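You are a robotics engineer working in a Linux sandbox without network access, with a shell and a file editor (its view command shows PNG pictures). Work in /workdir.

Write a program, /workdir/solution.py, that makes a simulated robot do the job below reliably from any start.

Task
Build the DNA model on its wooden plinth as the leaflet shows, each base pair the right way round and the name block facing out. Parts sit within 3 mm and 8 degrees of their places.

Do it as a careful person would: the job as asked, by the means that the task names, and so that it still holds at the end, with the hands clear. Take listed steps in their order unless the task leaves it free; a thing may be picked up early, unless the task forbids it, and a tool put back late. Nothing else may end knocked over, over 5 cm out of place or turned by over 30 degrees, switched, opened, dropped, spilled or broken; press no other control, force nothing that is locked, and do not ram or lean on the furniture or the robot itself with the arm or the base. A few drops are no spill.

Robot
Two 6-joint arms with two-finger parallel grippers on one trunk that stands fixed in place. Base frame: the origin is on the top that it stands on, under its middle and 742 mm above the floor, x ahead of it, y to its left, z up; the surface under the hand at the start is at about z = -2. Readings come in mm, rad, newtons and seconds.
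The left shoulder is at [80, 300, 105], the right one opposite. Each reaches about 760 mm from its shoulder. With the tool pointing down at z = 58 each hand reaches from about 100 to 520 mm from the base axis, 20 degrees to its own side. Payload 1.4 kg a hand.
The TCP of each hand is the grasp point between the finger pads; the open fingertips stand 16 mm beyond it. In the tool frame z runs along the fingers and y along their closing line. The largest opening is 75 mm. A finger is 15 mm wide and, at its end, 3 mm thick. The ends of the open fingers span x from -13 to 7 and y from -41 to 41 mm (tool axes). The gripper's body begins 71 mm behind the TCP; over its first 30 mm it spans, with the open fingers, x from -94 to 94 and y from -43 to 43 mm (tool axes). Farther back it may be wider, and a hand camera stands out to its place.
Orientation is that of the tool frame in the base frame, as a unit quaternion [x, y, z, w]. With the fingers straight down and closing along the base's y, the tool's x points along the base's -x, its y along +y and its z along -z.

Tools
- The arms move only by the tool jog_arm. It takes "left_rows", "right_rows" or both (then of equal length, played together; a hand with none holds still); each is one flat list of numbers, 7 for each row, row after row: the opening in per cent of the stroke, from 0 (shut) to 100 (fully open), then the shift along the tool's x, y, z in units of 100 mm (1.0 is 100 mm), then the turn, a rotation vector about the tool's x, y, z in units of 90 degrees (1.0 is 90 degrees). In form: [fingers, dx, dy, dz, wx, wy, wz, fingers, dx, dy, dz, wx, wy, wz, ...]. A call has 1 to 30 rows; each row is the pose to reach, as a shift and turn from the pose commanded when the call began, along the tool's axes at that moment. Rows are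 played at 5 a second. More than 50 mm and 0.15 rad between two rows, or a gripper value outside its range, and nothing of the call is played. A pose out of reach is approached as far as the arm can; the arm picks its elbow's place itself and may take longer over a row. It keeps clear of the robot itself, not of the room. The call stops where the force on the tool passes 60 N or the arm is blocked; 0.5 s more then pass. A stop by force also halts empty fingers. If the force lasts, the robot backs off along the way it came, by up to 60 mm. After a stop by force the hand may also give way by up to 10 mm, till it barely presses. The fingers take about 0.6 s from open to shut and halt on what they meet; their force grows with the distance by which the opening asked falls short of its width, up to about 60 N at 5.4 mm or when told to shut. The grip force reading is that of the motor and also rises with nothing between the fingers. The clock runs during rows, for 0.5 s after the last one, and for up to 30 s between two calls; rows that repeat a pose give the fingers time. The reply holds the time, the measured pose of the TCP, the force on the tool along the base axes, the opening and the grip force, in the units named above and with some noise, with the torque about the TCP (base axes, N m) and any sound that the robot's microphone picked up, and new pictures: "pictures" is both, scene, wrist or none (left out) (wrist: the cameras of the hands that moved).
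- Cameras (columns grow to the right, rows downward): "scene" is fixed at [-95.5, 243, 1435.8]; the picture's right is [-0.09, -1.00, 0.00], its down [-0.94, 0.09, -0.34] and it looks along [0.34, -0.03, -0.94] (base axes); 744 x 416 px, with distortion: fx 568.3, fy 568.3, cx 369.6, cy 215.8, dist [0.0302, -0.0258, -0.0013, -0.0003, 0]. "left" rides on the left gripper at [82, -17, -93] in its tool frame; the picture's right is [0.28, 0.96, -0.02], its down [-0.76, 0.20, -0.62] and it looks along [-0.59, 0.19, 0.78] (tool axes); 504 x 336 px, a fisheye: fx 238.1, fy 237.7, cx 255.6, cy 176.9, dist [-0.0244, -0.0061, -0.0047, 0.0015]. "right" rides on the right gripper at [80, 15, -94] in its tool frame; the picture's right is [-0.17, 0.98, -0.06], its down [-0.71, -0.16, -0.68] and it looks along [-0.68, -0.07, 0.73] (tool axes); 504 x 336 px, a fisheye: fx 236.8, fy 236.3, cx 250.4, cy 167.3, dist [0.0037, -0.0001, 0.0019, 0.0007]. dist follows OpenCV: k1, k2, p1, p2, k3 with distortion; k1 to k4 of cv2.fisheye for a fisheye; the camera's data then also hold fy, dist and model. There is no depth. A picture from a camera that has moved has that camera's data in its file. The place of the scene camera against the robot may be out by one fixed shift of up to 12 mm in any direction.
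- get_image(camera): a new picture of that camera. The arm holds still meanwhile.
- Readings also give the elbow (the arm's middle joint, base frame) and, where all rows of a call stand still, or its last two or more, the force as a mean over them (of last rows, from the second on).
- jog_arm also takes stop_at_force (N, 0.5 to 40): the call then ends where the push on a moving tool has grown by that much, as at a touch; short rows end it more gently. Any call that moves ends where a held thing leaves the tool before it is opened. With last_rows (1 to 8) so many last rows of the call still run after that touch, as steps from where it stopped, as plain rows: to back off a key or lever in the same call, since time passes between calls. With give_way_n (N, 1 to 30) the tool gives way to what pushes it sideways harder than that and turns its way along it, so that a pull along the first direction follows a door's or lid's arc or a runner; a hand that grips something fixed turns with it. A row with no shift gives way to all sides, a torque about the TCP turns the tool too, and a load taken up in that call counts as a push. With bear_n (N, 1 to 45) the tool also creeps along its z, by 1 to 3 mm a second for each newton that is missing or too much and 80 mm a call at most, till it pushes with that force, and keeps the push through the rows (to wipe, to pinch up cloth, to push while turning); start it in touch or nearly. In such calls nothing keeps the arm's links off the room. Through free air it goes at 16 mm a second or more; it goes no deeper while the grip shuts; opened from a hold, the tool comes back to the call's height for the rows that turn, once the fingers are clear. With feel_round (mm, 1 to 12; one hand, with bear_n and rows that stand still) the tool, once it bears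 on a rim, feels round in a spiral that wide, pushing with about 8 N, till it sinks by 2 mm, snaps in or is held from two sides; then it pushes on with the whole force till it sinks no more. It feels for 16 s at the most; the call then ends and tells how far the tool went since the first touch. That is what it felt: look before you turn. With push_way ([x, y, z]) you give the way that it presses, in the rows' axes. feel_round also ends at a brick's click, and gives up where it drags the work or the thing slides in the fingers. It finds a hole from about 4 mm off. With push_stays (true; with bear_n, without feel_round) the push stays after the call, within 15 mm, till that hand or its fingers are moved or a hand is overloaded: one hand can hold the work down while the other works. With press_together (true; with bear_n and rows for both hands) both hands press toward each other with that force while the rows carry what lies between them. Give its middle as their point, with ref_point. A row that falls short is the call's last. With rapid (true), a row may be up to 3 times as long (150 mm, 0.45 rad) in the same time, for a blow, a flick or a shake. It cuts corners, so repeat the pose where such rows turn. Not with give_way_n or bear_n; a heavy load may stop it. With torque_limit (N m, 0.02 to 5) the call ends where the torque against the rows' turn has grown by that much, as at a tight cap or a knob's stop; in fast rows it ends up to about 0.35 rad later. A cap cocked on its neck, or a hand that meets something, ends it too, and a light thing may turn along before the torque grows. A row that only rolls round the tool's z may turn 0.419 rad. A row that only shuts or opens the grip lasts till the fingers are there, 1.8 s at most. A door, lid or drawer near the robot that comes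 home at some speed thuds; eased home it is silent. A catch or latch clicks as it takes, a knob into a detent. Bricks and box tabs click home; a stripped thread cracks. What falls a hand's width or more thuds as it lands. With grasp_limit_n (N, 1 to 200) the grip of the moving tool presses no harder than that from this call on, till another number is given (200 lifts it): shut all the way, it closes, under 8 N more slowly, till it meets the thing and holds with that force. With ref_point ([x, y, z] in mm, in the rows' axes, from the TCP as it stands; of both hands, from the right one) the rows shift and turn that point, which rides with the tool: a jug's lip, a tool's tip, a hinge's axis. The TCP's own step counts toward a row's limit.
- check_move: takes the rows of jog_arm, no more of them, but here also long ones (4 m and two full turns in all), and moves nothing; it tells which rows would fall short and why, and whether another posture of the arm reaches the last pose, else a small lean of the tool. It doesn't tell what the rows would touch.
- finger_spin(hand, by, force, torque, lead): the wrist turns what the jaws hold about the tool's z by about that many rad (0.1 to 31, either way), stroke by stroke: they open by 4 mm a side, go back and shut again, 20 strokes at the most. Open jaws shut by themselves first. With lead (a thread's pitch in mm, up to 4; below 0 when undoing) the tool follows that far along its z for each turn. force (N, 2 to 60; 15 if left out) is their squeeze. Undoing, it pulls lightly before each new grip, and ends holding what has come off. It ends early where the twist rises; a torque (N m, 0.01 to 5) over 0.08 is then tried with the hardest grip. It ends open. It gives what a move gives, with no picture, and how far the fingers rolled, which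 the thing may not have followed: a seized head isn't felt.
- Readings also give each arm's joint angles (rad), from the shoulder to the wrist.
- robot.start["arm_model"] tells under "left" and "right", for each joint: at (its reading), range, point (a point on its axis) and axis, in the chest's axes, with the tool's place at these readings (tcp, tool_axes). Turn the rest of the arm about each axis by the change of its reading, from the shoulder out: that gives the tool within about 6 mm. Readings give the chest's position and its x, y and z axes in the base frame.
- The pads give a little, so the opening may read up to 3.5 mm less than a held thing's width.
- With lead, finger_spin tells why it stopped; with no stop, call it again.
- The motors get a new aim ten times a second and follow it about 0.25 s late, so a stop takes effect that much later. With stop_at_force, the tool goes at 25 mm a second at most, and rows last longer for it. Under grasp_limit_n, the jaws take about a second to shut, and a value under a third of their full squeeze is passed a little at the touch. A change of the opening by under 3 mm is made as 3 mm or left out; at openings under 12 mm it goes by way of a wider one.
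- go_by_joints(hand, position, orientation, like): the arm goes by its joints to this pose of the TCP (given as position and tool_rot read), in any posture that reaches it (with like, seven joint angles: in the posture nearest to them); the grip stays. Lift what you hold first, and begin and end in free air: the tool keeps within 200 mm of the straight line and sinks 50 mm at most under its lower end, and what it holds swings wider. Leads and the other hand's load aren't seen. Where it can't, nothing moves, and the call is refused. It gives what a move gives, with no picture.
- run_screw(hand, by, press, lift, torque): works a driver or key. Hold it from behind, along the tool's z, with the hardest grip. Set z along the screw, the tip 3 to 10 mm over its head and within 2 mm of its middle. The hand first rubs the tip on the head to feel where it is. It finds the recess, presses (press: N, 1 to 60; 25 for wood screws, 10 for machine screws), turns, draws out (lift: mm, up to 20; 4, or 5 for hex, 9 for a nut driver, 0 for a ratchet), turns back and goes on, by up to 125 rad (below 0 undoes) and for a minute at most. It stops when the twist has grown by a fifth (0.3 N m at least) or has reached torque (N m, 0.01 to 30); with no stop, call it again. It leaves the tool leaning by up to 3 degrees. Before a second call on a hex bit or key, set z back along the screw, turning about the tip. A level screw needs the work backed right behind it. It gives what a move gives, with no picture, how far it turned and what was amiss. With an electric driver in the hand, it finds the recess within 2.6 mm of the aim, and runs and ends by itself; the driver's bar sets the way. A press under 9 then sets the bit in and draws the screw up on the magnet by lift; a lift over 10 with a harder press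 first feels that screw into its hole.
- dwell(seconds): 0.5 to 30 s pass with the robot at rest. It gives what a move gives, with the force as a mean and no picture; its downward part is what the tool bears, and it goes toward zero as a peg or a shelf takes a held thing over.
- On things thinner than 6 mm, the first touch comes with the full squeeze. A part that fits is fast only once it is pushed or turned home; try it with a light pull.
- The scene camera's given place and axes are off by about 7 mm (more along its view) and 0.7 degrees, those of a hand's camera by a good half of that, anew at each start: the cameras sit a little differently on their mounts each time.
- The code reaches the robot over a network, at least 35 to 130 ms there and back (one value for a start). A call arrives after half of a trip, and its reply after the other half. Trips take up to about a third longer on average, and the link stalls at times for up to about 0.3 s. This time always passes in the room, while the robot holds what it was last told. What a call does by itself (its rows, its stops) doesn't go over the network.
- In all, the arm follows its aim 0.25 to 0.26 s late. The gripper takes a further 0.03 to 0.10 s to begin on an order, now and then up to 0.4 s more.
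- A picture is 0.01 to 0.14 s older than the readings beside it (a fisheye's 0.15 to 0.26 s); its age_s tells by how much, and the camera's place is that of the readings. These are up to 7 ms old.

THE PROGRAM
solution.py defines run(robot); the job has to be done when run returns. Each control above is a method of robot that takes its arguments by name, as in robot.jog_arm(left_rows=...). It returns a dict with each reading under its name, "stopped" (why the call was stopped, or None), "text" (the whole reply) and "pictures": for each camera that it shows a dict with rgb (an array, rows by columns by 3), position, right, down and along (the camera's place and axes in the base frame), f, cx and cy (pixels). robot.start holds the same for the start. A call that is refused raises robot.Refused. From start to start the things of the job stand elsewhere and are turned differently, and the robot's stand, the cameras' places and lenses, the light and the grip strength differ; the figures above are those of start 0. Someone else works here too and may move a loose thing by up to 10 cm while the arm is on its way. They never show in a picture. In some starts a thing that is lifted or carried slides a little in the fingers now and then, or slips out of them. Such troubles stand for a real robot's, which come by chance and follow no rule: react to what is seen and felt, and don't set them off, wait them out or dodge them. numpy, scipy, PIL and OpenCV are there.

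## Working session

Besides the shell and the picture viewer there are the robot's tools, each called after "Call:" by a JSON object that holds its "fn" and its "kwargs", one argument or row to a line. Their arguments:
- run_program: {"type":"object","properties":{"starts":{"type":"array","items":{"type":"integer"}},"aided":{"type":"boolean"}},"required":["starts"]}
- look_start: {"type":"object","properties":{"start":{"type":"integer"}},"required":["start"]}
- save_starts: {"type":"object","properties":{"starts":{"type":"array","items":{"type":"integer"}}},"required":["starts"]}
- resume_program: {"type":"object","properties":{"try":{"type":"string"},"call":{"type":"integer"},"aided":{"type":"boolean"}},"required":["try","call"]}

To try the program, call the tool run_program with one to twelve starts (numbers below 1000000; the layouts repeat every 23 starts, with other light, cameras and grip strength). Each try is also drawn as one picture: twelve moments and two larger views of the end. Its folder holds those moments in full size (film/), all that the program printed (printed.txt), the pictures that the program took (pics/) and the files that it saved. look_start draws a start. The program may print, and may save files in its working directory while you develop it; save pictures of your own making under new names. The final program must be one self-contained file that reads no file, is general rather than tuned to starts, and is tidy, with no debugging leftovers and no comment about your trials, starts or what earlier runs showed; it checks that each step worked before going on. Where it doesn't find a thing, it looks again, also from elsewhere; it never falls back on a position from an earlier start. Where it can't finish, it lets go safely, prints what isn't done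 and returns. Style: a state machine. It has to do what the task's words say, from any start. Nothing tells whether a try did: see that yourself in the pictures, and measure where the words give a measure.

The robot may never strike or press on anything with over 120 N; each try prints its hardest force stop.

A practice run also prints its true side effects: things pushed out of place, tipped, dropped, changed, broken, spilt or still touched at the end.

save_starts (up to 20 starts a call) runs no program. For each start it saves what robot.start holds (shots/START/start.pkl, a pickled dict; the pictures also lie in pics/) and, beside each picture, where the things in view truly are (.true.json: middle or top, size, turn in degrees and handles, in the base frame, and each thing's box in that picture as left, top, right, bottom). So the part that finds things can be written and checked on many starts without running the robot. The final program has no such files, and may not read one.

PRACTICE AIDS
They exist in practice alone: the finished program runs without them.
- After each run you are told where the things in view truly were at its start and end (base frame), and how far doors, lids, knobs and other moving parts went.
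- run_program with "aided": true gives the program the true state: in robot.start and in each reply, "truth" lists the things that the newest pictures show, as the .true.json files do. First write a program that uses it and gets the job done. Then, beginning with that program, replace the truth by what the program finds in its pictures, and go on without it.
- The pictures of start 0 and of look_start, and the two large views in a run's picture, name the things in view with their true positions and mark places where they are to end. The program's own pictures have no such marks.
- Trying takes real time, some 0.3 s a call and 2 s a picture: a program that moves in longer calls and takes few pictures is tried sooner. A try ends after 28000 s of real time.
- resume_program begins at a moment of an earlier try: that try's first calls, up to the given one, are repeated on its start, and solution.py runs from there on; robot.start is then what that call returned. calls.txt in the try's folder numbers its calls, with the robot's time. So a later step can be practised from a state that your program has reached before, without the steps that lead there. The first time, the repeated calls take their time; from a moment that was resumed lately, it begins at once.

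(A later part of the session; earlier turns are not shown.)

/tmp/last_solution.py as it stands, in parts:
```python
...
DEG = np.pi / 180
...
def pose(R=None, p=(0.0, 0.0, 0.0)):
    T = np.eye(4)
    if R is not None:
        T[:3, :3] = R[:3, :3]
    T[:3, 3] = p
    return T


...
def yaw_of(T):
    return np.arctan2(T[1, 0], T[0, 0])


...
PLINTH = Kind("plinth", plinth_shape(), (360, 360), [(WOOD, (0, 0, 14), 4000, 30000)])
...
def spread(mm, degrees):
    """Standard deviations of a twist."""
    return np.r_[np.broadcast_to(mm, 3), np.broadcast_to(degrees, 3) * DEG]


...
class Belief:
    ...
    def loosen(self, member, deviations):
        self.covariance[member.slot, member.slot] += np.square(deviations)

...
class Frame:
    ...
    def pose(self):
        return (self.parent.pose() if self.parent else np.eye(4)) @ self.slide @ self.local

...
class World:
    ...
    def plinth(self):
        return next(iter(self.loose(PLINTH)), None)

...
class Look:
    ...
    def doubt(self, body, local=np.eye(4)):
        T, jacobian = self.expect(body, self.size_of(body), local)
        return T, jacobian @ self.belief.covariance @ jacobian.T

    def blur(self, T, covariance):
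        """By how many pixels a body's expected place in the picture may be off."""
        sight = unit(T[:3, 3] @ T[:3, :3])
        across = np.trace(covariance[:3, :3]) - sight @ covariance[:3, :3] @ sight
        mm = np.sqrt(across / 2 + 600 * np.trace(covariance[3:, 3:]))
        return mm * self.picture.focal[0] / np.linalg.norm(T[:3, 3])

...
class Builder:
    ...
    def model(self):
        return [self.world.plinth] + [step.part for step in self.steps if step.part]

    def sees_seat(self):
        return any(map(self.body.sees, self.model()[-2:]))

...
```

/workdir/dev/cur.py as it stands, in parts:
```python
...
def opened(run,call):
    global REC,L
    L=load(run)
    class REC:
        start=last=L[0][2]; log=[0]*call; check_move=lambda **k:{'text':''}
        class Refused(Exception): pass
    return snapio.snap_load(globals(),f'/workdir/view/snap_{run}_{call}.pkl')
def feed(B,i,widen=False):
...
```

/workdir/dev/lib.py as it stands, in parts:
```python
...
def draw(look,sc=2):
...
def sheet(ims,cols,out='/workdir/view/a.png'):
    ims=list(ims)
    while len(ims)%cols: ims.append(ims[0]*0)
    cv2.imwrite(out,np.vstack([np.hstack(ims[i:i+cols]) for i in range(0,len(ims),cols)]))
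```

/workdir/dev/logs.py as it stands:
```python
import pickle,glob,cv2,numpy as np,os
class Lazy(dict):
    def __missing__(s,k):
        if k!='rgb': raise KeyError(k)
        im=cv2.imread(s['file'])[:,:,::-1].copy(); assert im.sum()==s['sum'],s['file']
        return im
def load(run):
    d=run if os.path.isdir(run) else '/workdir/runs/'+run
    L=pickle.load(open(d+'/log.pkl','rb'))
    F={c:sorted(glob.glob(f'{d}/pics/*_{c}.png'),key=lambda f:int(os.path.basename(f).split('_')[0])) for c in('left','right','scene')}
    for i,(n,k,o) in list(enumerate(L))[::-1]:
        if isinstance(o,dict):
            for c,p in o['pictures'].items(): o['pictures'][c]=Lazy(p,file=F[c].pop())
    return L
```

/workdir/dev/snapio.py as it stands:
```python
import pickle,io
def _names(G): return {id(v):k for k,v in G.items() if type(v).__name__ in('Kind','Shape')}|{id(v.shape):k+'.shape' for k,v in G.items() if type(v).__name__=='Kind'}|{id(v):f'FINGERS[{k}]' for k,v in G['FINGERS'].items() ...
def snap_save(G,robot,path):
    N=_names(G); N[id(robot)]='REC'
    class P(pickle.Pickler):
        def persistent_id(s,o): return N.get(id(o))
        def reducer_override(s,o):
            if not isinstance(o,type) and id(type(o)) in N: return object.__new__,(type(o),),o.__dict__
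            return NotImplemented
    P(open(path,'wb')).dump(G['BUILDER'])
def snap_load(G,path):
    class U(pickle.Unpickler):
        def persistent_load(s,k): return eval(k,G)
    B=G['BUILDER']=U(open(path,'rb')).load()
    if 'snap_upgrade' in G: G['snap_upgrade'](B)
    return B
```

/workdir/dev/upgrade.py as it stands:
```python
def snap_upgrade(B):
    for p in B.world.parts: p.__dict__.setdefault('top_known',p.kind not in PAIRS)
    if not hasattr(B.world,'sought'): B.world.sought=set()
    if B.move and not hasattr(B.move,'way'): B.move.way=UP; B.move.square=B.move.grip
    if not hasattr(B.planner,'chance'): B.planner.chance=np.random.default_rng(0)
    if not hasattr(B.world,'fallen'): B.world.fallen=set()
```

```bash
cd /workdir && cat src/m_skills.py
```

```text
# ---------------------------------------------------------------------------
# Moving and looking
# ---------------------------------------------------------------------------


class Setback(Exception):
    """A step did not work out; the state machine decides how to go on."""


def straight(A, B, step):
    """Poses from A to B, at most step mm or half as many degrees apart."""
    twist = to_twist(inverse(A) @ B)
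    count = int(max(np.linalg.norm(twist[:3]), 2 * np.linalg.norm(twist[3:]) / DEG) / step) + 1
    return [A @ from_twist(twist * k / count) for k in range(1, count + 1)]


class Body:
    """The robot's two arms and eyes, working on the shared picture of the world."""

    def __init__(self, robot):
        self.world = World([Arm(robot, side) for side in ("left", "right")], robot.start)
        self.robot, self.hands, self.chance = robot, self.world.hands, np.random.default_rng(0)
        self.looks = [Look(self.world, hand, robot.start["pictures"][hand.arm.side]) for hand in self.hands]

    def sees(self, part):
        return part in self.looks[-1].fits

    def perform(self, scripts, look=False):
        rest = 1 if look else 0
        reply = play(self.robot, {hand.arm: script + script[-1:] * rest for hand, script in scripts.items()}, look)
        for hand in scripts:
            hand.follow()
        if reply["stopped"]:
            raise Setback("the arm was stopped: " + reply["stopped"])
        for hand in scripts if look else ():
            if self.world.handled:
                self.world.belief.widen(self.world.handled, self.world.leeway(self.world.handled, 0.3, 0.3))
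            self.looks = self.looks[-15:] + [Look(self.world, hand, reply["pictures"][hand.arm.side])]

    def riders(self, hand, gap):
        beads, load = hand_beads(hand, gap, 12), self.world.load_of(hand)
        if load:
            beads = np.vstack([beads, carried(load.local, load.shape.beads(12) * self.world.size)])
        return beads

    def set_out(self, hand, posture, opening=None, look=False, onward=()):
        """Goes to a posture if there is a clear way to it and on to further ones; tells whether it did."""
        arm = hand.arm
        if not arm.in_step:
            arm.get_in_step()
            hand.follow()
        opening = arm.opening if opening is None else opening
        goal = posture.clip(arm.kin.low + 0.03, arm.kin.high - 0.03)
        room, riders = Room(self.world, hand), self.riders(hand, max(opening, arm.gap))
        under_way, on_arrival = opening, []
        if opening > arm.opening + 1 and room.gaps(arm.read[None], riders, 12)[0, 0] < 11:
            under_way, on_arrival, riders = arm.opening, [(goal, opening)] * 3, self.riders(hand, arm.gap)
        hand.bound_for = hand.chain([goal, *onward][-1])[0]
        for margin in (18, 30, 45):
            way = Route(room, goal, riders, margin).find(self.chance)
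            if way is None:
                break
            barred = arm.barred([*way, *onward], opening + 4)
            if not barred:
                stride = 28 if self.world.load_of(hand) else 38
                self.perform({hand: [(each, under_way) for each in arm.paced(way, stride)] + on_arrival}, look)
                return True
            if barred == "goal":
                break
        return False

    def travel(self, hand, posture, opening=None, look=False):
        if not self.set_out(hand, posture, opening, look):
            raise Setback("there is no clear way for the %s arm" % hand.arm.side)

    def make_way_for(self, hand):
        """Sends every other hand to rest."""
        for other in self.hands:
            if other is not hand and np.abs(other.arm.aim - other.rest).max() > 0.05:
                self.travel(other, other.rest)

    def glide(self, hand, targets, grip, step, look=False, touching=False):
        """Takes a gripped frame straight through poses, making up for each joint's dead travel.

        In free air the way starts where the hand is. In touch it starts where the hand was bound
        for, so that the push does not build up from call to call.
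        """
        arm = hand.arm
        start = hand.bound_for if touching else hand.jaws.pose()
        way = [start @ inverse(grip)]
        for target in targets:
            way += straight(way[-1], target, step)
        dead = (arm.STICKING - hand.linkage.values[6:12]).clip(0)
        stray = (0.0 if touching else 0.5) * (arm.aim - arm.lag - arm.read)
        at, aim, heading, script = hand.posture_for(start)[0], arm.aim, arm.lag / arm.STICKING, []
        for posture in hand.reach(np.array(way[1:]), grip)[0]:
            change = posture - at
            moving = (np.abs(change) > 8e-4) | (change * heading > 0.6 * np.abs(change))
            aim = aim + moving * (change - stray + (np.sign(change) - heading) * dead)
            at, heading, stray = at + moving * change, np.where(moving, np.sign(change), heading), stray * ~moving
            script.append((aim.clip(arm.kin.low + 0.01, arm.kin.high - 0.01), arm.opening))
        hand.bound_for = hand.chain(at)[0]
        self.perform({hand: script}, look)

    def rise(self, hand, height, way=UP, look=False):
        tips = shift(z=14)
        self.glide(hand, [shift(*height * way) @ hand.jaws.pose() @ tips], inverse(tips), 8, look)

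    def push(self, hand, forces):
        """Adds these downward forces, one for each row, to the hand's push. A stop takes the push off."""
        arm = hand.arm
        play(self.robot, {arm: [(arm.aim + arm.bearing_down(arm.read, force), arm.opening) for force in forces]})
        if not arm.in_step:
            hand.troubles.append(hand.bound_for)
            arm.get_in_step()
        hand.follow()

    def set_jaws(self, hand, opening, look=False):
        self.perform({hand: [(hand.arm.aim, opening)] * 3}, look)

    def put_down_here(self, hand):
        """Lowers the load until it rests on whatever is under it, and lets go."""
        load, before = self.world.load_of(hand), np.inf
        while self.world.floor + 1 < load.pose()[2, 3] < before - 2:
            before = load.pose()[2, 3]
            self.rise(hand, -7)
        self.set_jaws(hand, hand.arm.gap + JAW_PLAY)
        self.world.lose(load)
        self.rise(hand, PICK_HOVER)

    def view_merits(self, hand, cameras, points, normals, distance):
        """For each camera pose and point: how squarely and closely the point would show."""
        picture = Picture(self.robot.start["pictures"][hand.arm.side])
        sight = points - cameras[:, None, :3, 3]
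        seen, far = sight @ cameras[:, :3, :3], np.linalg.norm(sight, axis=2)
        back = inverse(hand.camera.local)
        fingers = [(FINGERS[side], back @ shift(y=side * FULL_GAP / 2), 1.0) for side in FINGERS]
        free = (picture.materials(fingers, 8) == TABLE).astype(np.float32)
        free = cv2.erode(free, np.ones((7, 7), np.uint8), borderValue=0)
        shown = cv2.remap(free, picture.pixels(seen).astype(np.float32) / 8 - 0.5, None, cv2.INTER_LINEAR)
        squareness = (-1.3 * (sight * normals).sum(2) / far).clip(0, 1)
        # The helix hides a point whose line of sight passes nearer to its axis than the point lies.
        to_peak = self.world.peak() - points
        share = (sight * to_peak)[..., :2].sum(2) / (sight[..., :2] ** 2).sum(2)
        passing = to_peak - share.clip(-1, 0)[..., None] * sight
        shown *= (passing[..., 2] < 0) | (np.linalg.norm(passing[..., :2], axis=2)
                                          > np.minimum(np.linalg.norm(to_peak[:, :2], axis=1) - 20, 75))
        return shown * squareness * np.minimum(1.0, distance / far) ** 3

    def free_postures(self, hand, most_lean, most_sideways, count):
        """Postures, drawn at random, that hold the hand well clear of everything."""
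        bearing, radius, z, lean, sideways, roll = self.chance.uniform(
            (-1.5, 130, 60, -0.2, -most_sideways, -1.6), (1.5, 540, 330, most_lean, most_sideways, 1.6),
            (count, 6)).T
        R = about(2, bearing) @ about(1, -lean) @ about(0, sideways) @ about(2, roll) @ DOWN[:3, :3]
        p = np.c_[hand.arm.kin.base[:2] + np.c_[radius * np.cos(bearing), radius * np.sin(bearing)], z]
        postures, slack = hand.posture_for(poses(R, p))
        postures = postures[slack > 0.1]
        room = Room(self.world, hand, other_at_rest=True)
        return postures[(room.gaps(postures, hand_beads(hand, FULL_GAP, 40), 36) > (35, 18, 35)).all(1)]

    def view(self, points, normals, weights, distance):
        """Looks at points from where most of their weight shows; returns how well each did."""
        options = []
        for hand in self.hands:
            postures = self.free_postures(hand, 1.2, 0.5, 1500)
            merits = self.view_merits(hand, hand.chain(postures)[0] @ hand.camera.local, points, normals, distance)
            worth = merits @ weights / (20 + np.abs(postures - hand.arm.aim).sum(1))
            options += [(worth[k], hand, postures[k], merits[k]) for k in np.argsort(-worth)[:3]]
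        for _, hand, posture, merits in sorted(options, key=lambda option: -option[0]):
            self.make_way_for(hand)
            if self.set_out(hand, posture, FULL_GAP, look=True):
                return merits
        raise Setback("there is no clear way to a place to look from")

    def view_anew(self, part):
        """Looks at a part from an open side other than the last."""
        middle = self.world.middle_of(part)
        normals = np.vstack([about(2, np.arange(0, 360, 30) * DEG) @ unit(np.array([1, 0, up])) for up in (0.5, 1.5)])
        others = [(each.shape, shift(*-middle) @ each.pose(), self.world.size)
                  for each in self.world.parts if each is not part]
        last = unit(self.looks[-1].camera()[:3, 3] - middle)
        weights = (trace(others, normals)[1] < 0) - 2 * (normals @ last).clip(0) ** 4
        self.view(np.tile(middle, (len(normals), 1)), normals, weights + 0.1, 200)

    def present(self, hand, part):
        """Turns the underside of a held part to the other hand's camera, low over the table."""
        viewer = self.world.other(hand)
        holds, views = self.free_postures(hand, 2.0, 1.4, 5000), self.free_postures(viewer, 1.5, 1.0, 2500)
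        places = hand.chain(holds)[0] @ part.local
        low = (places[:, 2, 3] < 180) & (np.abs(places[:, 1, 3]) < 300) & self.world.is_table(places[:, :2, 3])
        holds, places = holds[low], places[low]
        cameras = viewer.chain(views)[0] @ viewer.camera.local
        worth = self.view_merits(viewer, cameras, places[:, :3, 3], -0.7 * places[:, :3, 2], 150) ** 2
        worth /= 100 + places[:, 2, 3]
        for view, hold in zip(*np.unravel_index(np.argsort(-worth, axis=None)[:3000], worth.shape)):
            own = arm_beads(hand, holds[hold], self.riders(hand, hand.arm.gap))
            other = arm_beads(viewer, views[view], self.riders(viewer, FULL_GAP))
            if ((cdist(own[:, :3], other[:, :3]) - own[:, 3:] - other[:, 3]).min() > 45
                    and self.set_out(hand, holds[hold])):
                self.travel(viewer, views[view], FULL_GAP, look=True)
                return
        raise Setback("the hands cannot meet to look under the %s" % part.kind.name)
```

```bash
cd /workdir && cat src/n_machine.py
```

```text
# ---------------------------------------------------------------------------
# The state machine
# ---------------------------------------------------------------------------


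class Builder:
    """Each state is a method that does one thing, checks it and returns the next state."""

    MOST_SETBACKS, MOST_SEARCHES, MOST_MOVES = 10, 14, 90
    PRESSES = (26, 35, 45, 45)

    def __init__(self, robot):
        self.robot, self.body = robot, Body(robot)
        self.world = self.body.world
        self.planner = Planner(self.world)
        self.steps = leaflet_steps(STRAND)
        self.move, self.no_block_at, self.model_in_doubt = None, [], False
        self.setbacks = self.searches = self.moves = self.presses = 0

    def run(self):
        state = self.survey
        while state:
            try:
                state = state()
            except (Setback, self.robot.Refused) as trouble:
                print("Setback:", trouble)
                self.setbacks += 1
                state = self.recover if self.setbacks <= self.MOST_SETBACKS + 4 else self.finish

    # -- Finding things ------------------------------------------------------

    def survey(self):
        """Both hands look over the table from high up."""
        body, world = self.body, self.world
        for hand in body.hands:
            hand.arm.get_in_step()
        for view in ((35, 300, 200, 16), (-35, 300, 200, 16), (-50, 170, 160, 4), (0, 170, 160, 4),
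                     (50, 170, 160, 4)):
            body.perform({hand: [(posture, FULL_GAP) for posture in hand.arm.paced([hand.overview(*view)], 38)]
                          for hand in body.hands}, look=True)
        world.leaflet = find_leaflet(world, body.looks)
        for look in body.looks:
            world.curiosity *= 1 - 0.7 * body.view_merits(look.hand, look.camera()[None], self.cells(), UP, 330)[0]
        self.look_for_block(body.looks)
        return self.choose

    def cells(self):
        return np.c_[self.world.cells, np.full(len(self.world.cells), self.world.floor)]

    def look_for_block(self, looks):
        world = self.world
        if BLOCK in world.fallen:
            looks, guesses = looks[-1:], fallen_block_guesses(world, looks[-1])
        else:
            guesses = [guess for guess in block_guesses(world, looks, 6)
                       if all(np.linalg.norm(guess[0][:2, 3] - place) > 8 for place in self.no_block_at)]
        place = find_block(world, looks, guesses)
        if place is not None:
            block = world.add(BLOCK, place, astray=BLOCK in world.fallen)
            doubt = spread(3, 3) if BLOCK in world.fallen else spread((2.5, 2.5, 0.1), (0.1, 0.1, 3))
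            world.belief.forget(block, doubt)

    def missing(self):
        """The kinds of which fewer loose parts are known than the open steps need."""
        wanted = [PLINTH] + [step.kind for step in self.steps if not step.part]
        return [kind for kind in KINDS if len(self.world.loose(kind)) < wanted.count(kind)]

    def search(self):
        """One more look at the table, where a missing part is most likely."""
        self.searches += 1
        self.world.curiosity *= 1 - 0.7 * self.body.view(self.cells(), UP, self.world.curiosity, 330)
        if BLOCK in self.missing():
            self.look_for_block(self.body.looks[-1 - min(self.searches, 3):])
        return self.choose

    def find_front(self):
        """Finds the name on the block, and takes the block's pose so that it stands upright on the -y side."""
        body, world = self.body, self.world
        block = world.handled = world.loose(BLOCK)[0]
        for _ in range(3):
            # Its long edges fit wherever it is along its length.
            world.belief.loosen(block, spread((6, 0, 0), 0))
            normals = np.outer((-1, 1), block.pose()[:3, 1])
            body.view(world.middle_of(block) + 8 * normals, normals, np.array([1, not block.turn_known]), 190)
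            side, way = lettering(body.looks[-1], block) if body.sees(block) else (0, None)
            if way is not None:
                back_to_front = (way != 0) == (side > 0)
                # A blank side will do, unless the other one seemed blank too.
                block.turn_known = way != 0 or not (back_to_front and block.turn_known)
                if back_to_front:
                    block.put(block.parent, block.local @ turn(z=np.pi), spread((1, 1, 0.1), (0.1, 0.1, 1)))
                if way < 0:
                    world.turn_over(block, turn(y=np.pi))
            if way or block not in world.parts:
                break
        if not block.turn_known:
            self.no_block_at.append(block.pose()[:2, 3])
            self.give_up_on(block)
        return self.choose

    def study(self):
        """A closer look at a part of which it is not yet sure how it lies."""
        part = self.world.handled
        part.studies += 1
        self.body.view_anew(part)
        self.confirm(part)
        return self.choose

    def confirm(self, part):
        """Makes sure that a part is where it is believed to be, if need be by looking from elsewhere."""
        for _ in range(2):
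            if part in self.world.parts and not self.body.sees(part):
                self.body.view_anew(part)
        if not self.body.sees(part):
            self.give_up_on(part)

    def lose(self, part):
        self.searches = 0
        if part in self.world.parts:
            self.world.lose(part)

    def give_up_on(self, part):
        self.lose(part)
        raise Setback("the %s is not where it was" % part.kind.name)

    # -- Deciding ------------------------------------------------------------

    def choose(self):
        """Decides on the next move toward the first open step of the leaflet."""
        world, planner, self.move = self.world, self.planner, None
        step = next((step for step in self.steps if not step.part), None)
        if self.setbacks > self.MOST_SETBACKS or self.moves > self.MOST_MOVES:
            return self.finish
        if step is None or self.model_in_doubt:
            return self.inspect
        parts, world.sought = world.loose(step.kind), set(self.missing())
        needed_now = not (parts and world.plinth)
        if world.sought and self.searches < (self.MOST_SEARCHES if needed_now else 3):
            return self.search
        if needed_now:
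            print("The %s was not found." % (step.kind if world.plinth else PLINTH).name)
            return self.finish
        if step.kind is BLOCK and not parts[0].turn_known:
            return self.find_front
        for part in filter(world.is_astray, world.parts):
            world.handled = part
            if not part.studies:
                return self.study
            self.move = planner.rescue(part)
            if self.move:
                return self.approach
        parts = [part for part in parts if not world.is_astray(part)]
        if not parts:
            raise Setback("no hand can get at the fallen %s" % step.kind.name)
        if step.snug and parts[0].parent is world.plinth and parts[0].turn_known:
            return self.bring_thumb
        hemmed = planner.hemmed_in()
        urgent = ([part for part in parts if part.parent is world.plinth]
                  or [part for part in parts if part in hemmed])
        self.move = planner.supply(step, urgent) if urgent else None
        if step.under and step.under.under:
            for part in hemmed:
                self.move = self.move or (planner.clear_away(part) if part.relays < 2 else None)
        self.move = self.move or planner.supply(step, parts)
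        for part in parts:
            self.move = self.move or planner.rescue(part)
        if not self.move:
            raise Setback("no hand can bring %s to its place" % step.name)
        world.handled = self.move.part
        return self.approach if world.handled.top_known or world.handled.studies > 3 else self.study

    # -- Taking a part -------------------------------------------------------

    def approach(self):
        """Brings the open jaws down around the part, by sight."""
        body, move = self.body, self.move
        hand, part = move.hand, move.part
        body.make_way_for(hand)
        self.moves += 1
        hover, low = hand.reach(np.array([shift(*PICK_HOVER * move.way) @ part.pose(), part.pose()]), move.grip)[0]
        if not body.set_out(hand, hover, move.width + JAW_PLAY, look=True, onward=[low]):
            hand.troubles.append(hand.bound_for)
            return self.choose
        for tolerance in (0.0, 2.0, 2.2, 2.5, 3.2):
            if not body.sees(part):
                self.give_up_on(part)
            off = (hand.jaws.pose() @ inverse(move.grip) - part.pose())[:3, 3]
            DEBUG("approach", off)
            short = off @ move.way
            if np.linalg.norm(off - short * move.way) < 1.4 * tolerance and abs(short) < tolerance:
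                return self.grasp
            way = [shift(*share * short * move.way) @ part.pose() for share in (0.8, 0.1, 0.0)]
            body.glide(hand, way, move.grip, 6, look=True)
        raise Setback("the jaws do not get around the %s" % part.kind.name)

    def holds(self):
        return abs(self.move.hand.arm.gap + 1 - self.move.width) < 3.5

    def grasp(self):
        """Shuts the jaws, checks the width between them and lifts."""
        move = self.move
        hand, part = move.hand, move.part
        tips = shift(z=14)
        miss = to_twist(inverse(hand.jaws.pose() @ tips) @ part.pose() @ move.grip @ tips)
        self.body.set_jaws(hand, 0.0)
        if not self.holds():
            if part.parent is self.world.table:
                # It may lie otherwise than it seemed.
                self.lose(part)
            raise Setback("the jaws did not shut on the %s" % part.kind.name)
        # The pads centre the part and square it with themselves.
        in_jaws = tips @ from_twist(miss * (1, 0, 1, 0, 1, 0)) @ inverse(move.squared @ tips)
        part.put(hand.jaws, in_jaws @ turn(z=move.twin_turn), spread(0.7, 0.7))
        rescued = move.step is None and move.spot is None
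        self.body.rise(hand, PICK_HOVER, move.way, look=rescued)
        if rescued:
            return self.seek_refuge
        return self.carry if part.turn_known else self.find_slot

    def seek_refuge(self):
        """Picks a spot in the open for the held part, to start afresh with it from there."""
        move = self.move
        self.check_load()
        move.step, move.spot, move.way = None, self.planner.refuge(move.hand, move.part), UP
        if move.part.kind is BLOCK:
            # Its name may not have shown where it lay.
            move.part.turn_known = False
        return self.carry

    def find_slot(self):
        """Shows the cap's underside to the other hand's camera, to learn how its slot lies."""
        hand, cap = self.move.hand, self.move.part
        for _ in range(4):
            self.body.present(hand, cap)
            yaw, match = slot_in(self.body.looks[-1], cap)
            DEBUG("slot", yaw / DEG, match)
            self.body.make_way_for(hand)
            if match > 0.6:
                cap.put(hand.jaws, cap.local @ turn(z=yaw), spread(0.7, 0.7))
                self.move.spot, cap.turn_known = self.move.spot @ turn(z=yaw), True
                return self.carry
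        raise Setback("the slot in the cap does not show")

    # -- Putting it in its place ---------------------------------------------

    def goal(self):
        step = self.move.step
        return seat_of(self.world, step) @ shift(z=step.snug * self.world.size) if step else self.move.spot

    def entry(self):
        return self.move.step.entry * self.world.size

    def offset(self):
        """The twist from the goal to the part."""
        off = to_twist(inverse(self.goal()) @ self.move.part.pose())
        off[5] = wrap(off[5], self.move.part.kind.fit_symmetry)
        return off

    def check_load(self):
        if not self.holds():
            raise Setback("the %s has slipped out of the fingers" % self.move.part.kind.name)

    def model(self):
        return [self.world.plinth] + [step.part for step in self.steps if step.part]

    def sees_seat(self):
        return any(map(self.body.sees, self.model()[-2:]))

    def steer(self, offsets, step, look=False, touching=False):
        """Takes the held part through poses relative to its goal."""
        if touching:
            self.world.jolt(1.0)
        self.body.glide(self.move.hand, [self.goal() @ T for T in offsets], inverse(self.move.part.local),
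                        step, look, touching)

    def carry(self):
        """Takes the part over its goal, and checks that both are as expected."""
        body, move = self.body, self.move
        height = self.entry() + SEAT_HOVER if move.step else PICK_HOVER
        for higher in (0, 10, 20):
            posture, lean = move.hand.reach(shift(z=height + higher) @ self.goal(), inverse(move.part.local))
            if lean == np.inf:
                raise Setback("the %s cannot be put down with this grip" % move.part.kind.name)
            body.travel(move.hand, posture, look=True)
            self.check_load()
            if np.linalg.norm((move.part.pose() - self.goal())[:2, 3]) > 12:
                continue
            if not move.step:
                return self.set_down
            if body.sees(move.part) and self.sees_seat():
                return self.align
        self.model_in_doubt = not self.sees_seat()
        raise Setback("the %s and its place do not show as they should" % move.part.kind.name)

    def set_down(self):
        """Stands the part on the table, to be taken again."""
        body, world, move = self.body, self.world, self.move
        hand, part = move.hand, move.part
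        if Room(world, hand).clearance(carried(move.spot[None], part.shape.beads(8) * world.size), 5)[0] < 5:
            raise Setback("the spot for the %s is no longer free" % part.kind.name)
        body.glide(hand, [shift(z=z) @ move.spot for z in (6, 2, -1.5)], inverse(part.local), 5)
        if is_flat(inverse(world.table.pose()) @ move.spot):
            part.relays += 1
            part.put(world.table, shift(*part.pose()[:2, 3]) @ turn(z=yaw_of(part.pose())),
                     spread((1, 1, 0.1), (0.1, 0.1, 1.5)))
            self.let_go()
        else:
            # It settles as it will, and has to be found anew.
            body.set_jaws(hand, move.width + JAW_PLAY)
            self.lose(part)
            body.rise(hand, 2 * PICK_HOVER, unit(0.2 * UP - hand.jaws.pose()[:3, 2]), look=True)
        return self.choose

    def align(self):
        """Centres the part just above its seat, by sight."""
        tolerance = 0.5 if self.move.part.kind is BLOCK else 0.9
        for gap in (3.5, 2.5, 2.0, 2.0):
            self.steer([shift(z=self.entry() + gap)], 4, look=True)
            self.check_load()
            off = self.offset()
            DEBUG("align", off)
            miss = np.abs(off[[0, 1, 5]] / (1, 1, 1.2 * DEG)).max() if self.body.sees(self.move.part) else np.inf
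            if miss < tolerance:
                break
        if miss > 5:
            raise Setback("the %s does not come to hang over its seat" % self.move.part.kind.name)
        return self.insert

    def insert(self):
        """Lowers the part with a light push, and eases it about where it catches."""
        move = self.move
        # Every further attempt comes down a little differently.
        miss = from_twist(self.body.chance.normal(0, spread((0.4, 0.4, 0), (0, 0, 1))) * min(move.attempts, 2))
        move.attempts += 1
        if move.part.kind is CAP:
            # The cap's shadow on its seat would pass for a slide in the fingers.
            self.world.handled = None
        self.steer([miss @ shift(z=self.entry() + 1), miss @ shift(z=self.entry() - 4)], 1.5)
        catches = 0
        for _ in range(8):
            height = self.offset()[2]
            aim = max(height - 7, -3.0)
            self.steer([shift(z=aim)], 2, look=aim < -2, touching=True)
            DEBUG("insert", aim, self.offset())
            if self.offset()[2] < 1.3 and aim < -2:
                return self.release
            if self.offset()[2] > height - 2:
                catches += 1
                if catches > 2:
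                    break
                angles = np.arange(10) * np.pi / 4
                circle = [shift(1.8 * catches * np.cos(a), 1.8 * catches * np.sin(a), aim + 2)
                          @ turn(z=1.5 * catches * DEG * np.sin(1.5 * a)) for a in angles]
                self.steer(circle + [shift(z=aim + 2)], 4, look=True, touching=True)
        if move.step.snug or self.offset()[2] < 0.62 * self.entry():
            # What has entered its seat may drop home; a snug part may have bound, and would lift its seat.
            return self.release
        self.steer([shift(z=self.entry() + 8)], 3, look=True, touching=True)
        if move.attempts >= 4:
            raise Setback("%s does not go home" % move.step.name)
        return self.align

    def let_go(self):
        self.body.set_jaws(self.move.hand, self.move.width + JAW_PLAY)
        self.body.rise(self.move.hand, PICK_HOVER - 6, look=True)
        self.confirm(self.move.part)

    def sits(self):
        off = self.offset()
        return np.abs(off[:3]).max() < 2.0 and np.linalg.norm(off[3:]) < 5 * DEG

    def release(self):
        """Lets go, and checks from above that the part sits in its place."""
        step, part, plinth = self.move.step, self.move.part, self.world.plinth
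        part.put(plinth, inverse(plinth.pose()) @ self.goal(),
                 spread((0.7, 0.7, 0.5 + step.snug / 4), (0.4, 0.4, 1.2)))
        self.let_go()
        DEBUG("released", self.offset(), part.local[:2, 3])
        if step.snug:
            return self.bring_thumb
        if not self.sits():
            self.body.view_anew(part)
            DEBUG("released", self.offset(), "second look")
        if not self.sits():
            raise Setback("%s does not sit right" % step.name)
        return self.tick_off

    def bring_thumb(self):
        """Brings a level hand over the cap, to press it as a thumb would: that cannot buckle the helix."""
        cap = self.world.loose(CAP)[0]
        move = self.move = self.planner.thumb(self.steps[-1], cap, max(self.PRESSES))
        self.body.make_way_for(move.hand)
        self.body.travel(move.hand, move.hand.reach(self.world.top_of(cap, PICK_HOVER), move.grip)[0], 0.0, look=True)
        return self.press

    def press(self):
        """Presses the cap, harder each time, and sees from the side how far it has gone."""
        body, world, move = self.body, self.world, self.move
        hand, cap = move.hand, move.part
        force = self.PRESSES[min(self.presses, len(self.PRESSES) - 1)] - 4
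        body.glide(hand, [world.top_of(cap, 8)], move.grip, 5, look=True)
        body.glide(hand, [world.top_of(cap)], move.grip, 2)
        body.push(hand, (1, 2, 3, 4))
        off = (hand.jaws.pose() @ inverse(move.grip) - world.top_of(cap))[:3, 3]
        DEBUG("thumb on", off, hand.arm.force)
        bears = np.abs(off[:2]).max() < 4 and off[2] > -7
        body.push(hand, np.r_[np.linspace(2, force, 13), force, np.linspace(force, -4, 13)] if bears else (-2, -4))
        world.belief.loosen(cap, spread((0.3, 0.3, 3), 0.3))
        body.glide(hand, [world.top_of(cap, 20)], move.grip, 6, look=True)
        height = to_twist(inverse(seat_of(world, move.step)) @ cap.pose())[2]
        DEBUG("insert", height)
        self.presses += bears
        last = self.presses >= len(self.PRESSES)
        if not body.sees(cap):
            self.confirm(cap)
            raise Setback("the cap's gap does not show")
        if not bears:
            raise Setback("the finger does not come to lie on the cap")
        if height < (2.6 if last else 1.3):
            return self.tick_off
        if height > move.step.snug + 1.5 and self.presses > 1:
            cap.turn_known, self.presses = False, 0
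            raise Setback("the cap's slot does not take the peg")
        return self.finish if last else self.press

    def tick_off(self):
        self.move.step.part, self.move.part.built_in = self.move.part, True
        self.setbacks = self.searches = 0
        return self.choose

    # -- Setbacks and the end ------------------------------------------------

    def recover(self):
        """Gets the hand into free air; what it still holds is stood on the table to start afresh."""
        move, world = self.move, self.world
        if move is None:
            return self.search
        hand, part = move.hand, move.part
        hand.troubles.append(hand.bound_for)
        if world.load_of(hand) and self.holds():
            self.body.rise(hand, 20, move.way, look=True)
            return self.seek_refuge
        if world.load_of(hand):
            if move.step and np.linalg.norm(self.offset()[:2]) < 4:
                # It slipped out right over its seat, and may have fallen into it.
                return self.release
            self.lose(part)
        self.move = None
        self.body.set_jaws(hand, move.width + JAW_PLAY)
        self.body.rise(hand, PICK_HOVER, move.way, look=True)
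        return self.choose

    def inspect(self):
        """Looks at the model from two sides. Steps whose parts have come off it are open again."""
        body, world = self.body, self.world
        world.jolt(3.0 if self.model_in_doubt else 0.5)
        evidence = dict.fromkeys(self.model(), 0.0)
        around = about(2, np.arange(0, 360, 30) * DEG) @ unit(np.array([2, 0, 1]))
        points = np.repeat([world.top_of(part)[:3, 3] for part in evidence], len(around), axis=0)
        weights = np.ones(len(points))
        for _ in range(2):
            weights *= 1 - body.view(points, np.resize(around, points.shape), weights, 280)
            for part in evidence:
                evidence[part] += body.looks[-1].evidence(part)
        DEBUG("inspect", np.round(list(evidence.values())).astype(int).tolist())
        self.model_in_doubt = max(evidence.values()) <= 0
        if self.model_in_doubt:
            raise Setback("the plinth is not where it was")
        for step in [step for step in reversed(self.steps) if step.part]:
            if evidence[step.part] > -10:
                break
            world.lose(step.part)
            step.part, self.presses = None, 0
        return self.finish if self.steps[-1].part else self.choose

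    def faults(self):
        """What is not as the leaflet shows it."""
        for step in self.steps:
            if not step.part:
                yield "%s is not in" % step.name
                continue
            off = to_twist(inverse(sized(step.place, self.world.size)) @ step.part.local)
            mm, degrees = np.linalg.norm(off[:3]), np.linalg.norm(off[3:]) / DEG
            DEBUG("final", step.name, off) if mm > 1.5 or degrees > 3 else 0
            if mm > 3 or degrees > 8:
                yield "%s sits %.1f mm and %.0f degrees off" % (step.name, mm, degrees)

    def finish(self):
        """Puts down what is still held, takes the hands clear and tells what is not done."""
        try:
            for hand in filter(self.world.load_of, self.body.hands):
                self.body.put_down_here(hand)
            self.body.make_way_for(None)
        except (Setback, self.robot.Refused) as trouble:
            print("The hands stay where they are:", trouble)
        faults = list(self.faults())
        print("Not done: %s." % "; ".join(faults) if faults else "The model is built.")


def run(robot):
    Builder(robot).run()
```

```bash
cd /workdir && for s in 101 102 99 93; do echo "== $s"; grep -B9 -A7 Setback runs/028_start$s/trace.txt | cut -c1-170; done
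```

```text
== 101
  [124] relay cost 2.87 direct inf ideal 1.06 
[124] t=268 MOVE left G-C pair [243. -32.  -6.] -> [260. 560.] w 23.1 lean 0
  [126] approach [ 0.73  0.24 37.1 ] F [-0.2 -0.1  0.3] q 0.93/183 0.74/338
  [127] approach [-0.5   0.13 -1.41] F [ 0.7 -0.5  3.1] q 0.95/210 0.58/288
  [135] direct cost 2.74 ideal 1.06 
[135] t=294 MOVE left G-C pair [260. 560.  -6.] -> base pair 4 w 23.1 lean 0
  [137] ADD plinth [335. 195.  -6.] 0.14 
  [137] approach [-1.03  1.19 32.95] F [-0.3  0.6  0.5] q 0.92/197 -!
  [138] approach [-0.35 -0.43 -0.27] F [ 0.8 -0.4  1. ] q 0.93/217 -!
Setback: the G-C pair and its place do not show as they should
  [147] refuge [280. 580.] 0.00 0.00 
  [156] inspect [209, 7, 77, 29, 71, 53, 83, 66, 152] 
  [156] direct cost 4.27 ideal 2.58 
[156] t=335 MOVE left G-C pair [281. 580.  -6.] -> base pair 4 w 23.1 lean 0
  [158] approach [ 2.91 -2.42 34.47] F [-1.3 -1.6  0.1] q 0.91/213 -!
  [159] approach [-0.53 -0.12  0.28] F [-0.1  0.   0.3] q 0.91/203 -!
  [164] align [ 0.22 -0.26 20.15] [-0.06  0.04 -0.04] F [0.4 0.4 0. ] q 0.89/167 0.88/90
== 102
  [7] block guess [  43.5  -727.     -5.73] 0.00 0.23 
  [7] block guess [ 508.5  -482.5    -5.73] 0.00 0.05 
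  [9] lettering 1.00 0.81 0.21 1.00 [100.72 123.14 109.67] 
  [9] direct cost 5.82 ideal 0.88 
[9] t=26 MOVE right name block [ 537. -498.   -6.] -> name block w 16.0 lean -15
  [11] approach [ 0.7  -2.44 41.22] F [-0.3 -0.7  0.4] q 0.83/169 -!
  [12] approach [-1.27  1.45 -4.29] F [1.  0.3 0.2] q 0.92/179 -!
  [13] approach [-0.86  1.34 -2.68] F [ 0.5 -0.2  0.5] q 0.97/183 -!
  [14] approach [-0.73  1.08 -1.85] F [ 1.2 -0.7  0.3] q 0.91/184 -!
Setback: the name block and its place do not show as they should
  [23] refuge [ 340. -560.] 0.00 0.00 
  [30] ADD plinth [379. -97.  -6.] 0.14 
  [32] inspect [413] 
  [34] lettering 1.00 0.01 0.01 1.00 [147.09 130.47 136.16] 
  [36] lettering -1.00 0.20 0.05 1.00 [  99.87 -100.94  218.14] 
  [36] direct cost 2.72 ideal 0.79 
[36] t=77 MOVE right name block [ 340. -560.   -6.] -> name block w 16.0 lean 0
== 99
  [128] align [ 0.16 -1.   11.1 ] [-0.11  0.15 -0.08] F [0.5 1.3 0. ] q 0.91/198 0.91/62
  [129] align [-0.05 -0.9   9.65] [-0.08  0.2  -0.27] F [ 1.   0.1 -0.4] q 0.86/198 0.87/62
  [131] insert -2.52 [ 0.23  0.28 -0.52] [-0.01 -0.36  0.33] F [0.4 0.1 2.9] q 0.92/208 0.96/67
  [133] released [ 0.1   0.25 -0.27] [-0.21  0.11  0.24] [-0.29  0.03] F [-0.9  0.5 -0.4] q 0.90/223 0.94/85
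  [133] direct cost 1.91 ideal 0.99 
[133] t=284 MOVE right G-C pair [ 256. -439.   -8.] -> base pair 4 w 22.1 lean -5
  [135] ADD plinth [ 312. -215.   -9.] 0.06 
  [135] approach [-1.46  1.89 34.3 ] F [-0.3  0.5 -0.6] q 0.97/208 -!
  [136] approach [-1.06 -0.51 -0.56] F [-0.6  0.4  2.8] q 0.88/216 -!
Setback: the G-C pair and its place do not show as they should
  [145] refuge [220.   0.] 0.00 0.00 
  [155] inspect [209, 38, 73, 47, 59, 62, 84, 91, 216] 
  [155] direct cost 3.99 ideal 2.77 
[155] t=327 MOVE right G-C pair [219.  -0.  -8.] -> base pair 4 w 22.1 lean 5
  [157] approach [-0.86 -1.41 38.27] F [0.4 0.  0.6] q 0.94/214 -!
  [158] approach [-0.08 -0.11 -0.34] F [-0.8  0.7  5.6] q 0.82/219 -!
  [164] align [ 0.96 -0.17 18.78] [ 0.18  0.24 -0.19] F [0.8 0.1 0.2] q 0.95/156 0.88/98
== 93
  [30] approach [ 0.5  -0.1   1.19] F [-0.1  0.5  0.2] q 0.79/167 0.94/84
  [35] align [0.8  0.48 9.52] [ 0.14 -0.29 -0.27] F [0.2 0.3 0. ] q 0.84/118 0.89/633
  [36] align [ 0.3  -0.51  7.15] [-0.36 -0.29 -0.28] F [-0.4 -0.1  0.3] q 0.78/87 0.90/606
  [37] align [-0.27 -0.26  7.75] [-0.42 -0.28 -0.15] F [ 1.1  0.1 -0.1] q 0.78/87 0.89/596
  [39] insert -3.00 [ 0.78  0.06 -0.41] [ 0.45 -0.42  0.02] F [1.5 0.7 5.1] q 0.74/75 0.87/559
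  [41] slid name block 0.68 0.83 [-2.49  0.77  3.56] [ 2.31  2.22 -0.7 ] 
  [41] released [-3.03  1.24  3.66] [ 2.73  2.36 -0.56] [ -3.03 -55.49] F [-0.4 -0.1 -1.5] q 0.83/84 0.93/611
  [45] slid name block 0.25 0.70 [ 1.23  3.54 -1.77] [ 5.09  0.1  -0.25] 
  [45] released [-1.99  4.39  1.86] [ 8.16  2.49 -0.48] second look F [-1.1 -0.5 -1.9] q 0.70/86 -!
Setback: name block does not sit right
  [47] direct cost 2.40 ideal 1.38 
[47] t=106 MOVE left name block [194. 231.  24.] -> name block w 17.1 lean 0
  [51] approach [ 0.89  0.68 33.48] F [-0.2 -0.7  0.3] q 0.92/99 0.89/588
  [52] slid name block 0.50 0.82 [ 1.45 -1.85 -1.06] [-6.3  -2.05  0.12] 
  [52] approach [1.8  1.25 0.9 ] F [ 1.  -0.4  1.3] q 0.82/124 0.77/567
  [57] align [0.03 0.03 8.76] [-0.13 -0.    0.21] F [0.6 0.1 0. ] q 0.87/87 0.95/573
  [59] insert -3.00 [0.84 1.98 0.73] [ 0.34 -0.42 -0.25] F [-0.1 -1.   6.6] q 0.67/102 0.92/622
```

```bash
cd /workdir && cat dev/cur.py dev/snap.py; (time python dev/snap.py runs/028_start99 135 140 141 142) 2>&1 | tail -8; sed -n 135,146p runs/028_start99/calls.txt | cut -c1-150
```

```text
# exec this: current source + helpers to load snapshots and feed logged calls
import os,sys,glob,time,io
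os.environ['OMP_NUM_THREADS']=os.environ['OPENBLAS_NUM_THREADS']='1'
sys.path.insert(0,'/workdir/dev')
from logs import load
import snapio
for f in sorted(glob.glob('/workdir/src/*.py'))+['/workdir/dev/rec.py','/workdir/dev/upgrade.py']: exec(compile(open(f).read(),f,'exec'))
_s=open('/workdir/dev/lib.py').read(); exec(_s[_s.index('def draw'):])
def opened(run,call):
    global REC,L
    L=load(run)
    class REC:
        start=last=L[0][2]; log=[0]*call; check_move=lambda **k:{'text':''}
        class Refused(Exception): pass
    return snapio.snap_load(globals(),f'/workdir/view/snap_{run}_{call}.pkl')
def feed(B,i,widen=False):
    n,k,o=L[i]; REC.log=[0]*(i+1); look=None
    if n=='check_move': return
    for h in B.world.hands:
        a=h.arm; old=a.read; a.note(o); a.lag=(a.lag+a.read-old).clip(-a.STICKING,a.STICKING); a.aim=a.read; h.follow()
        if a.side in o['pictures'] and widen: W=B.world; W.belief.widen(W.handled,W.leeway(W.handled,0.3,0.3))
        if a.side in o['pictures']: look=Look(B.world,h,o['pictures'][a.side]); B.body.looks.append(look)
    return look
# snap.py RUN call...: pickles the Builder as it is just before each of these calls is made
import sys,io; sys.path.insert(0,'/workdir/dev')
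import replay as rp, snapio, os
run=sys.argv[1]; calls=list(map(int,sys.argv[2:])); GG={}
old=rp.Replay.__getattr__
def ga(s,n):
    f=old(s,n)
    def g(**k):
        if s.i+1 in calls: snapio.snap_save(GG['G'],s,f'/workdir/view/snap_{os.path.basename(run)}_{s.i+1}.pkl')
        return f(**k)
    return g
rp.Replay.__getattr__=ga; sys.stdout=io.StringIO()
rp.replay(run,upto=max(calls)-1,hook=lambda G,R,l:GG.update(G=G))

real	0m58.589s
user	0m57.607s
sys	0m1.001s
135 289.1 s jog_arm
136 292.1 s jog_arm
137 293.8 s jog_arm
138 295.5 s jog_arm
139 295.7 s check_move
140 299.2 s jog_arm
141 300.0 s check_move
142 301.3 s jog_arm
143 302.2 s check_move
144 303.4 s jog_arm
145 305.6 s jog_arm
146 307.1 s check_move
```

```bash
cd /workdir && cat > /tmp/a.py <<'E'
exec(open('dev/cur.py').read())
import builtins
ims=[]
B=opened('028_start99',135); BUILDER=B
print('before',B.world.plinth.pose()[:3,3],yaw_of(B.world.plinth.pose())/DEG)
look=feed(B,135); ims.append(draw(look,1.0))
W=B.world
print('after',W.plinth.pose()[:3,3],yaw_of(W.plinth.pose())/DEG, np.sqrt(np.diag(W.belief.covariance)[W.plinth.slot]))
for i in (133,135,136,138,140,142,144,145):
    t=[t for t in L[i][2].get('truth',[]) if 'plinth' in str(t.get('name'))]
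    print(i,[(x.get('middle'),x.get('turn')) for x in t][:1], t[0].keys() if t and i==133 else '')
B=opened('028_start99',140); BUILDER=B; W=B.world
look=feed(B,140,True); ims.append(draw(look,1.0))
for p in W.parts:
    f=look.fits.get(p) or look.misfits.get(p)
    if p.parent is not W.table or p.kind is PLINTH: print(p.kind.name,p in look.fits, f and (round(f.quality,2),f.count), round(look.blur(*look.doubt(p)),1))
sheet(ims,2)
E
python /tmp/a.py
```

```text
before [ 312.13 -210.46   -8.41] -97.89315779887865
after [ 312.1  -210.5    -8.41] -97.88756302226739 [0.98 1.1  0.05 0.   0.   0.  ]
133 [(None, None)] dict_keys(['name', 'centre', 'size', 'yaw', 'tilt', 'foot_top_z'])
135 [(None, None)] 
136 [(None, None)] 
138 [(None, None)] 
140 [(None, None)] 
142 [(None, None)] 
144 [(None, None)] 
145 [(None, None)] 
rung False (np.float64(0.08), 76) 0.2
A-T pair False (np.float64(0.0), 39) 0.3
A-T pair False (np.float64(0.22), 61) 0.3
G-C pair True (np.float64(0.92), 162) 0.5
G-C pair False (np.float64(0.13), 71) 0.3
plinth True (np.float64(0.59), 277) 0.1
rung False (np.float64(0.15), 73) 0.2
rung False (np.float64(0.16), 116) 0.4
rung False (np.float64(0.13), 55) 0.3
name block True (np.float64(0.91), 70) 0.2
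```

View /workdir/view/a.png

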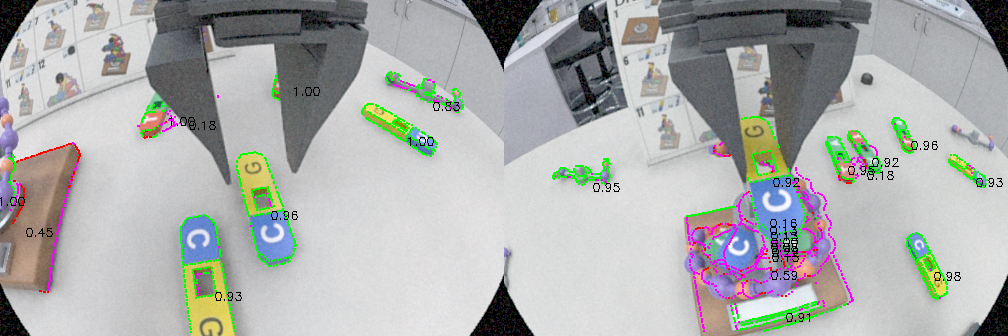

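```bash
cd /workdir && cat > /tmp/a.py <<'E'
exec(open('dev/cur.py').read())
for run,calls in (('028_start99',(133,135,136,138,140,142,144,145)),('028_start101',(133,135,137,138,142,144,146))):
  L=load(run)
  for i in calls:
    t=[t for t in L[i][2].get('truth',[]) if 'plinth' in str(t.get('name'))]
    print(run,i,[(x.get('centre'),x.get('yaw')) for x in t][:1])
B=opened('028_start99',140); W=B.world
print(W.plinth.pose()[:3,3],yaw_of(W.plinth.pose())/DEG)
E
python /tmp/a.py; grep -n "ADD plinth" runs/02[78]_*/trace.txt | cut -c1-100; grep -c "do not show as they should" runs/02[78]_*/trace.txt | grep -v ':0'
```

```text
028_start99 133 [([311.0, -210.0, 19.0], -98.0)]
028_start99 135 [([311.0, -210.0, 19.0], -98.0)]
028_start99 136 [([311.0, -210.0, 19.0], -98.0)]
028_start99 138 [([311.0, -210.0, 19.0], -98.0)]
028_start99 140 [([311.0, -210.0, 19.0], -98.0)]
028_start99 142 [([311.0, -210.0, 19.0], -98.0)]
028_start99 144 [([311.0, -210.0, 19.0], -98.0)]
028_start99 145 [([311.0, -210.0, 19.0], -98.0)]
028_start101 133 [([340.0, 187.0, 21.0], -105.0)]
028_start101 135 [([340.0, 187.0, 21.0], -105.0)]
028_start101 137 [([340.0, 187.0, 21.0], -105.0)]
028_start101 138 [([340.0, 187.0, 21.0], -105.0)]
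028_start101 142 [([340.0, 187.0, 21.0], -105.0)]
028_start101 144 [([340.0, 187.0, 21.0], -105.0)]
028_start101 146 [([340.0, 187.0, 21.0], -105.0)]
[ 311.39 -214.76   -8.36] -98.09229027824034
runs/027_start88/trace.txt:10:  [15] ADD plinth [223. 246.  -6.] 0.11 
runs/027_start95/trace.txt:115:  [187] ADD plinth [ 357. -194.   -8.] 0.06 
runs/027_start97/trace.txt:51:  [69] ADD plinth [ 280. -221.   -5.] 0.11 
runs/027_start98/trace.txt:75:  [128] ADD plinth [293. 208.  -3.] 0.12 
runs/028_start101/trace.txt:83:  [137] ADD plinth [335. 195.  -6.] 0.14 
runs/028_start102/trace.txt:14:  [30] ADD plinth [379. -97.  -6.] 0.14 
runs/028_start99/trace.txt:30:  [49] ADD plinth [ 311. -211.   -8.] 0.11 
runs/028_start99/trace.txt:33:  [54] ADD plinth [ 311. -211.   -8.] 0.13 
runs/028_start99/trace.txt:88:  [135] ADD plinth [ 312. -215.   -9.] 0.06 
runs/028_start101/trace.txt:1
runs/028_start102/trace.txt:1
runs/028_start99/trace.txt:1
```

```bash
cd /workdir && sed -n 137,148p runs/028_start101/calls.txt | tr '\n' ';'; python dev/snap.py runs/028_start101 137 138 142 >/dev/null; cat > /tmp/a.py <<'E'
exec(open('dev/cur.py').read())
ims=[]
for run,c in (('028_start99',140),('028_start101',142)):
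  for mm,dg in ((3,1.5),(4,2),(5,2)):
    B=opened(run,c); BUILDER=B; W=B.world
    for k in (0,2,4):
        look=feed(B,c+k,True)
        print(run,mm,c+k,W.plinth.pose()[:2,3],B.sees_seat(),[ (round(float(f.quality),2) if (f:=look.fits.get(p) or look.misfits.get(p)) else None) for p in B.model()])
        if B.sees_seat(): break
        W.belief.loosen(W.plinth,spread((mm,mm,0),(0,0,dg)))
B=opened('028_start101',137); BUILDER=B; look=feed(B,137,True); ims.append(draw(look,1.0))
B=opened('028_start101',142); BUILDER=B; look=feed(B,142,True); ims.append(draw(look,1.0))
sheet(ims,2)
E
python /tmp/a.py
```

```text
137 300.4 s jog_arm;138 303.1 s jog_arm;139 304.7 s jog_arm;140 306.2 s jog_arm;141 306.4 s check_move;142 310.8 s jog_arm;143 311.8 s check_move;144 313.0 s jog_arm;145 313.9 s check_move;146 315.0 s jog_arm;147 317.2 s jog_arm;148 318.5 s check_move;028_start99 3 140 [ 311.5  -214.47] False [0.59, 0.91, 0.15, 0.22, 0.08, 0.0, 0.13, 0.13, 0.16]
028_start99 3 142 [ 312.1 -210.5] True [0.88, 0.93, 0.95, 0.99, 0.94, 0.99, 0.96, 0.63, 0.91]
028_start99 4 140 [ 311.5  -214.47] False [0.59, 0.91, 0.15, 0.22, 0.08, 0.0, 0.13, 0.13, 0.16]
028_start99 4 142 [ 312.14 -210.48] True [0.93, 0.88, 0.93, 0.99, 0.94, 0.99, 0.96, 0.72, 0.87]
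028_start99 5 140 [ 311.5  -214.47] False [0.59, 0.91, 0.15, 0.22, 0.08, 0.0, 0.13, 0.13, 0.16]
028_start99 5 142 [ 312.14 -210.47] True [0.93, 0.88, 0.93, 0.99, 0.94, 0.99, 0.98, 0.72, 0.86]
028_start101 3 142 [336.19 193.86] False [0.12, 0.75, 0.12, 0.1, 0.08, 0.09, 0.02, 0.12, 0.08]
028_start101 3 144 [338.95 187.18] True [0.62, 0.15, 0.93, 0.78, 0.86, 0.95, 0.88, 0.83, 0.88]
028_start101 4 142 [336.19 193.86] False [0.12, 0.75, 0.12, 0.1, 0.08, 0.09, 0.02, 0.12, 0.08]
028_start101 4 144 [338.9  187.28] True [0.83, 0.13, 0.92, 0.77, 0.85, 0.97, 0.88, 0.82, 0.77]
028_start101 5 142 [336.19 193.86] False [0.12, 0.75, 0.12, 0.1, 0.08, 0.09, 0.02, 0.12, 0.08]
028_start101 5 144 [338.9  187.28] True [0.82, 0.15, 0.92, 0.77, 0.85, 0.97, 0.88, 0.82, 0.77]
  [137] ADD plinth [337. 194.  -6.] 0.12 
```

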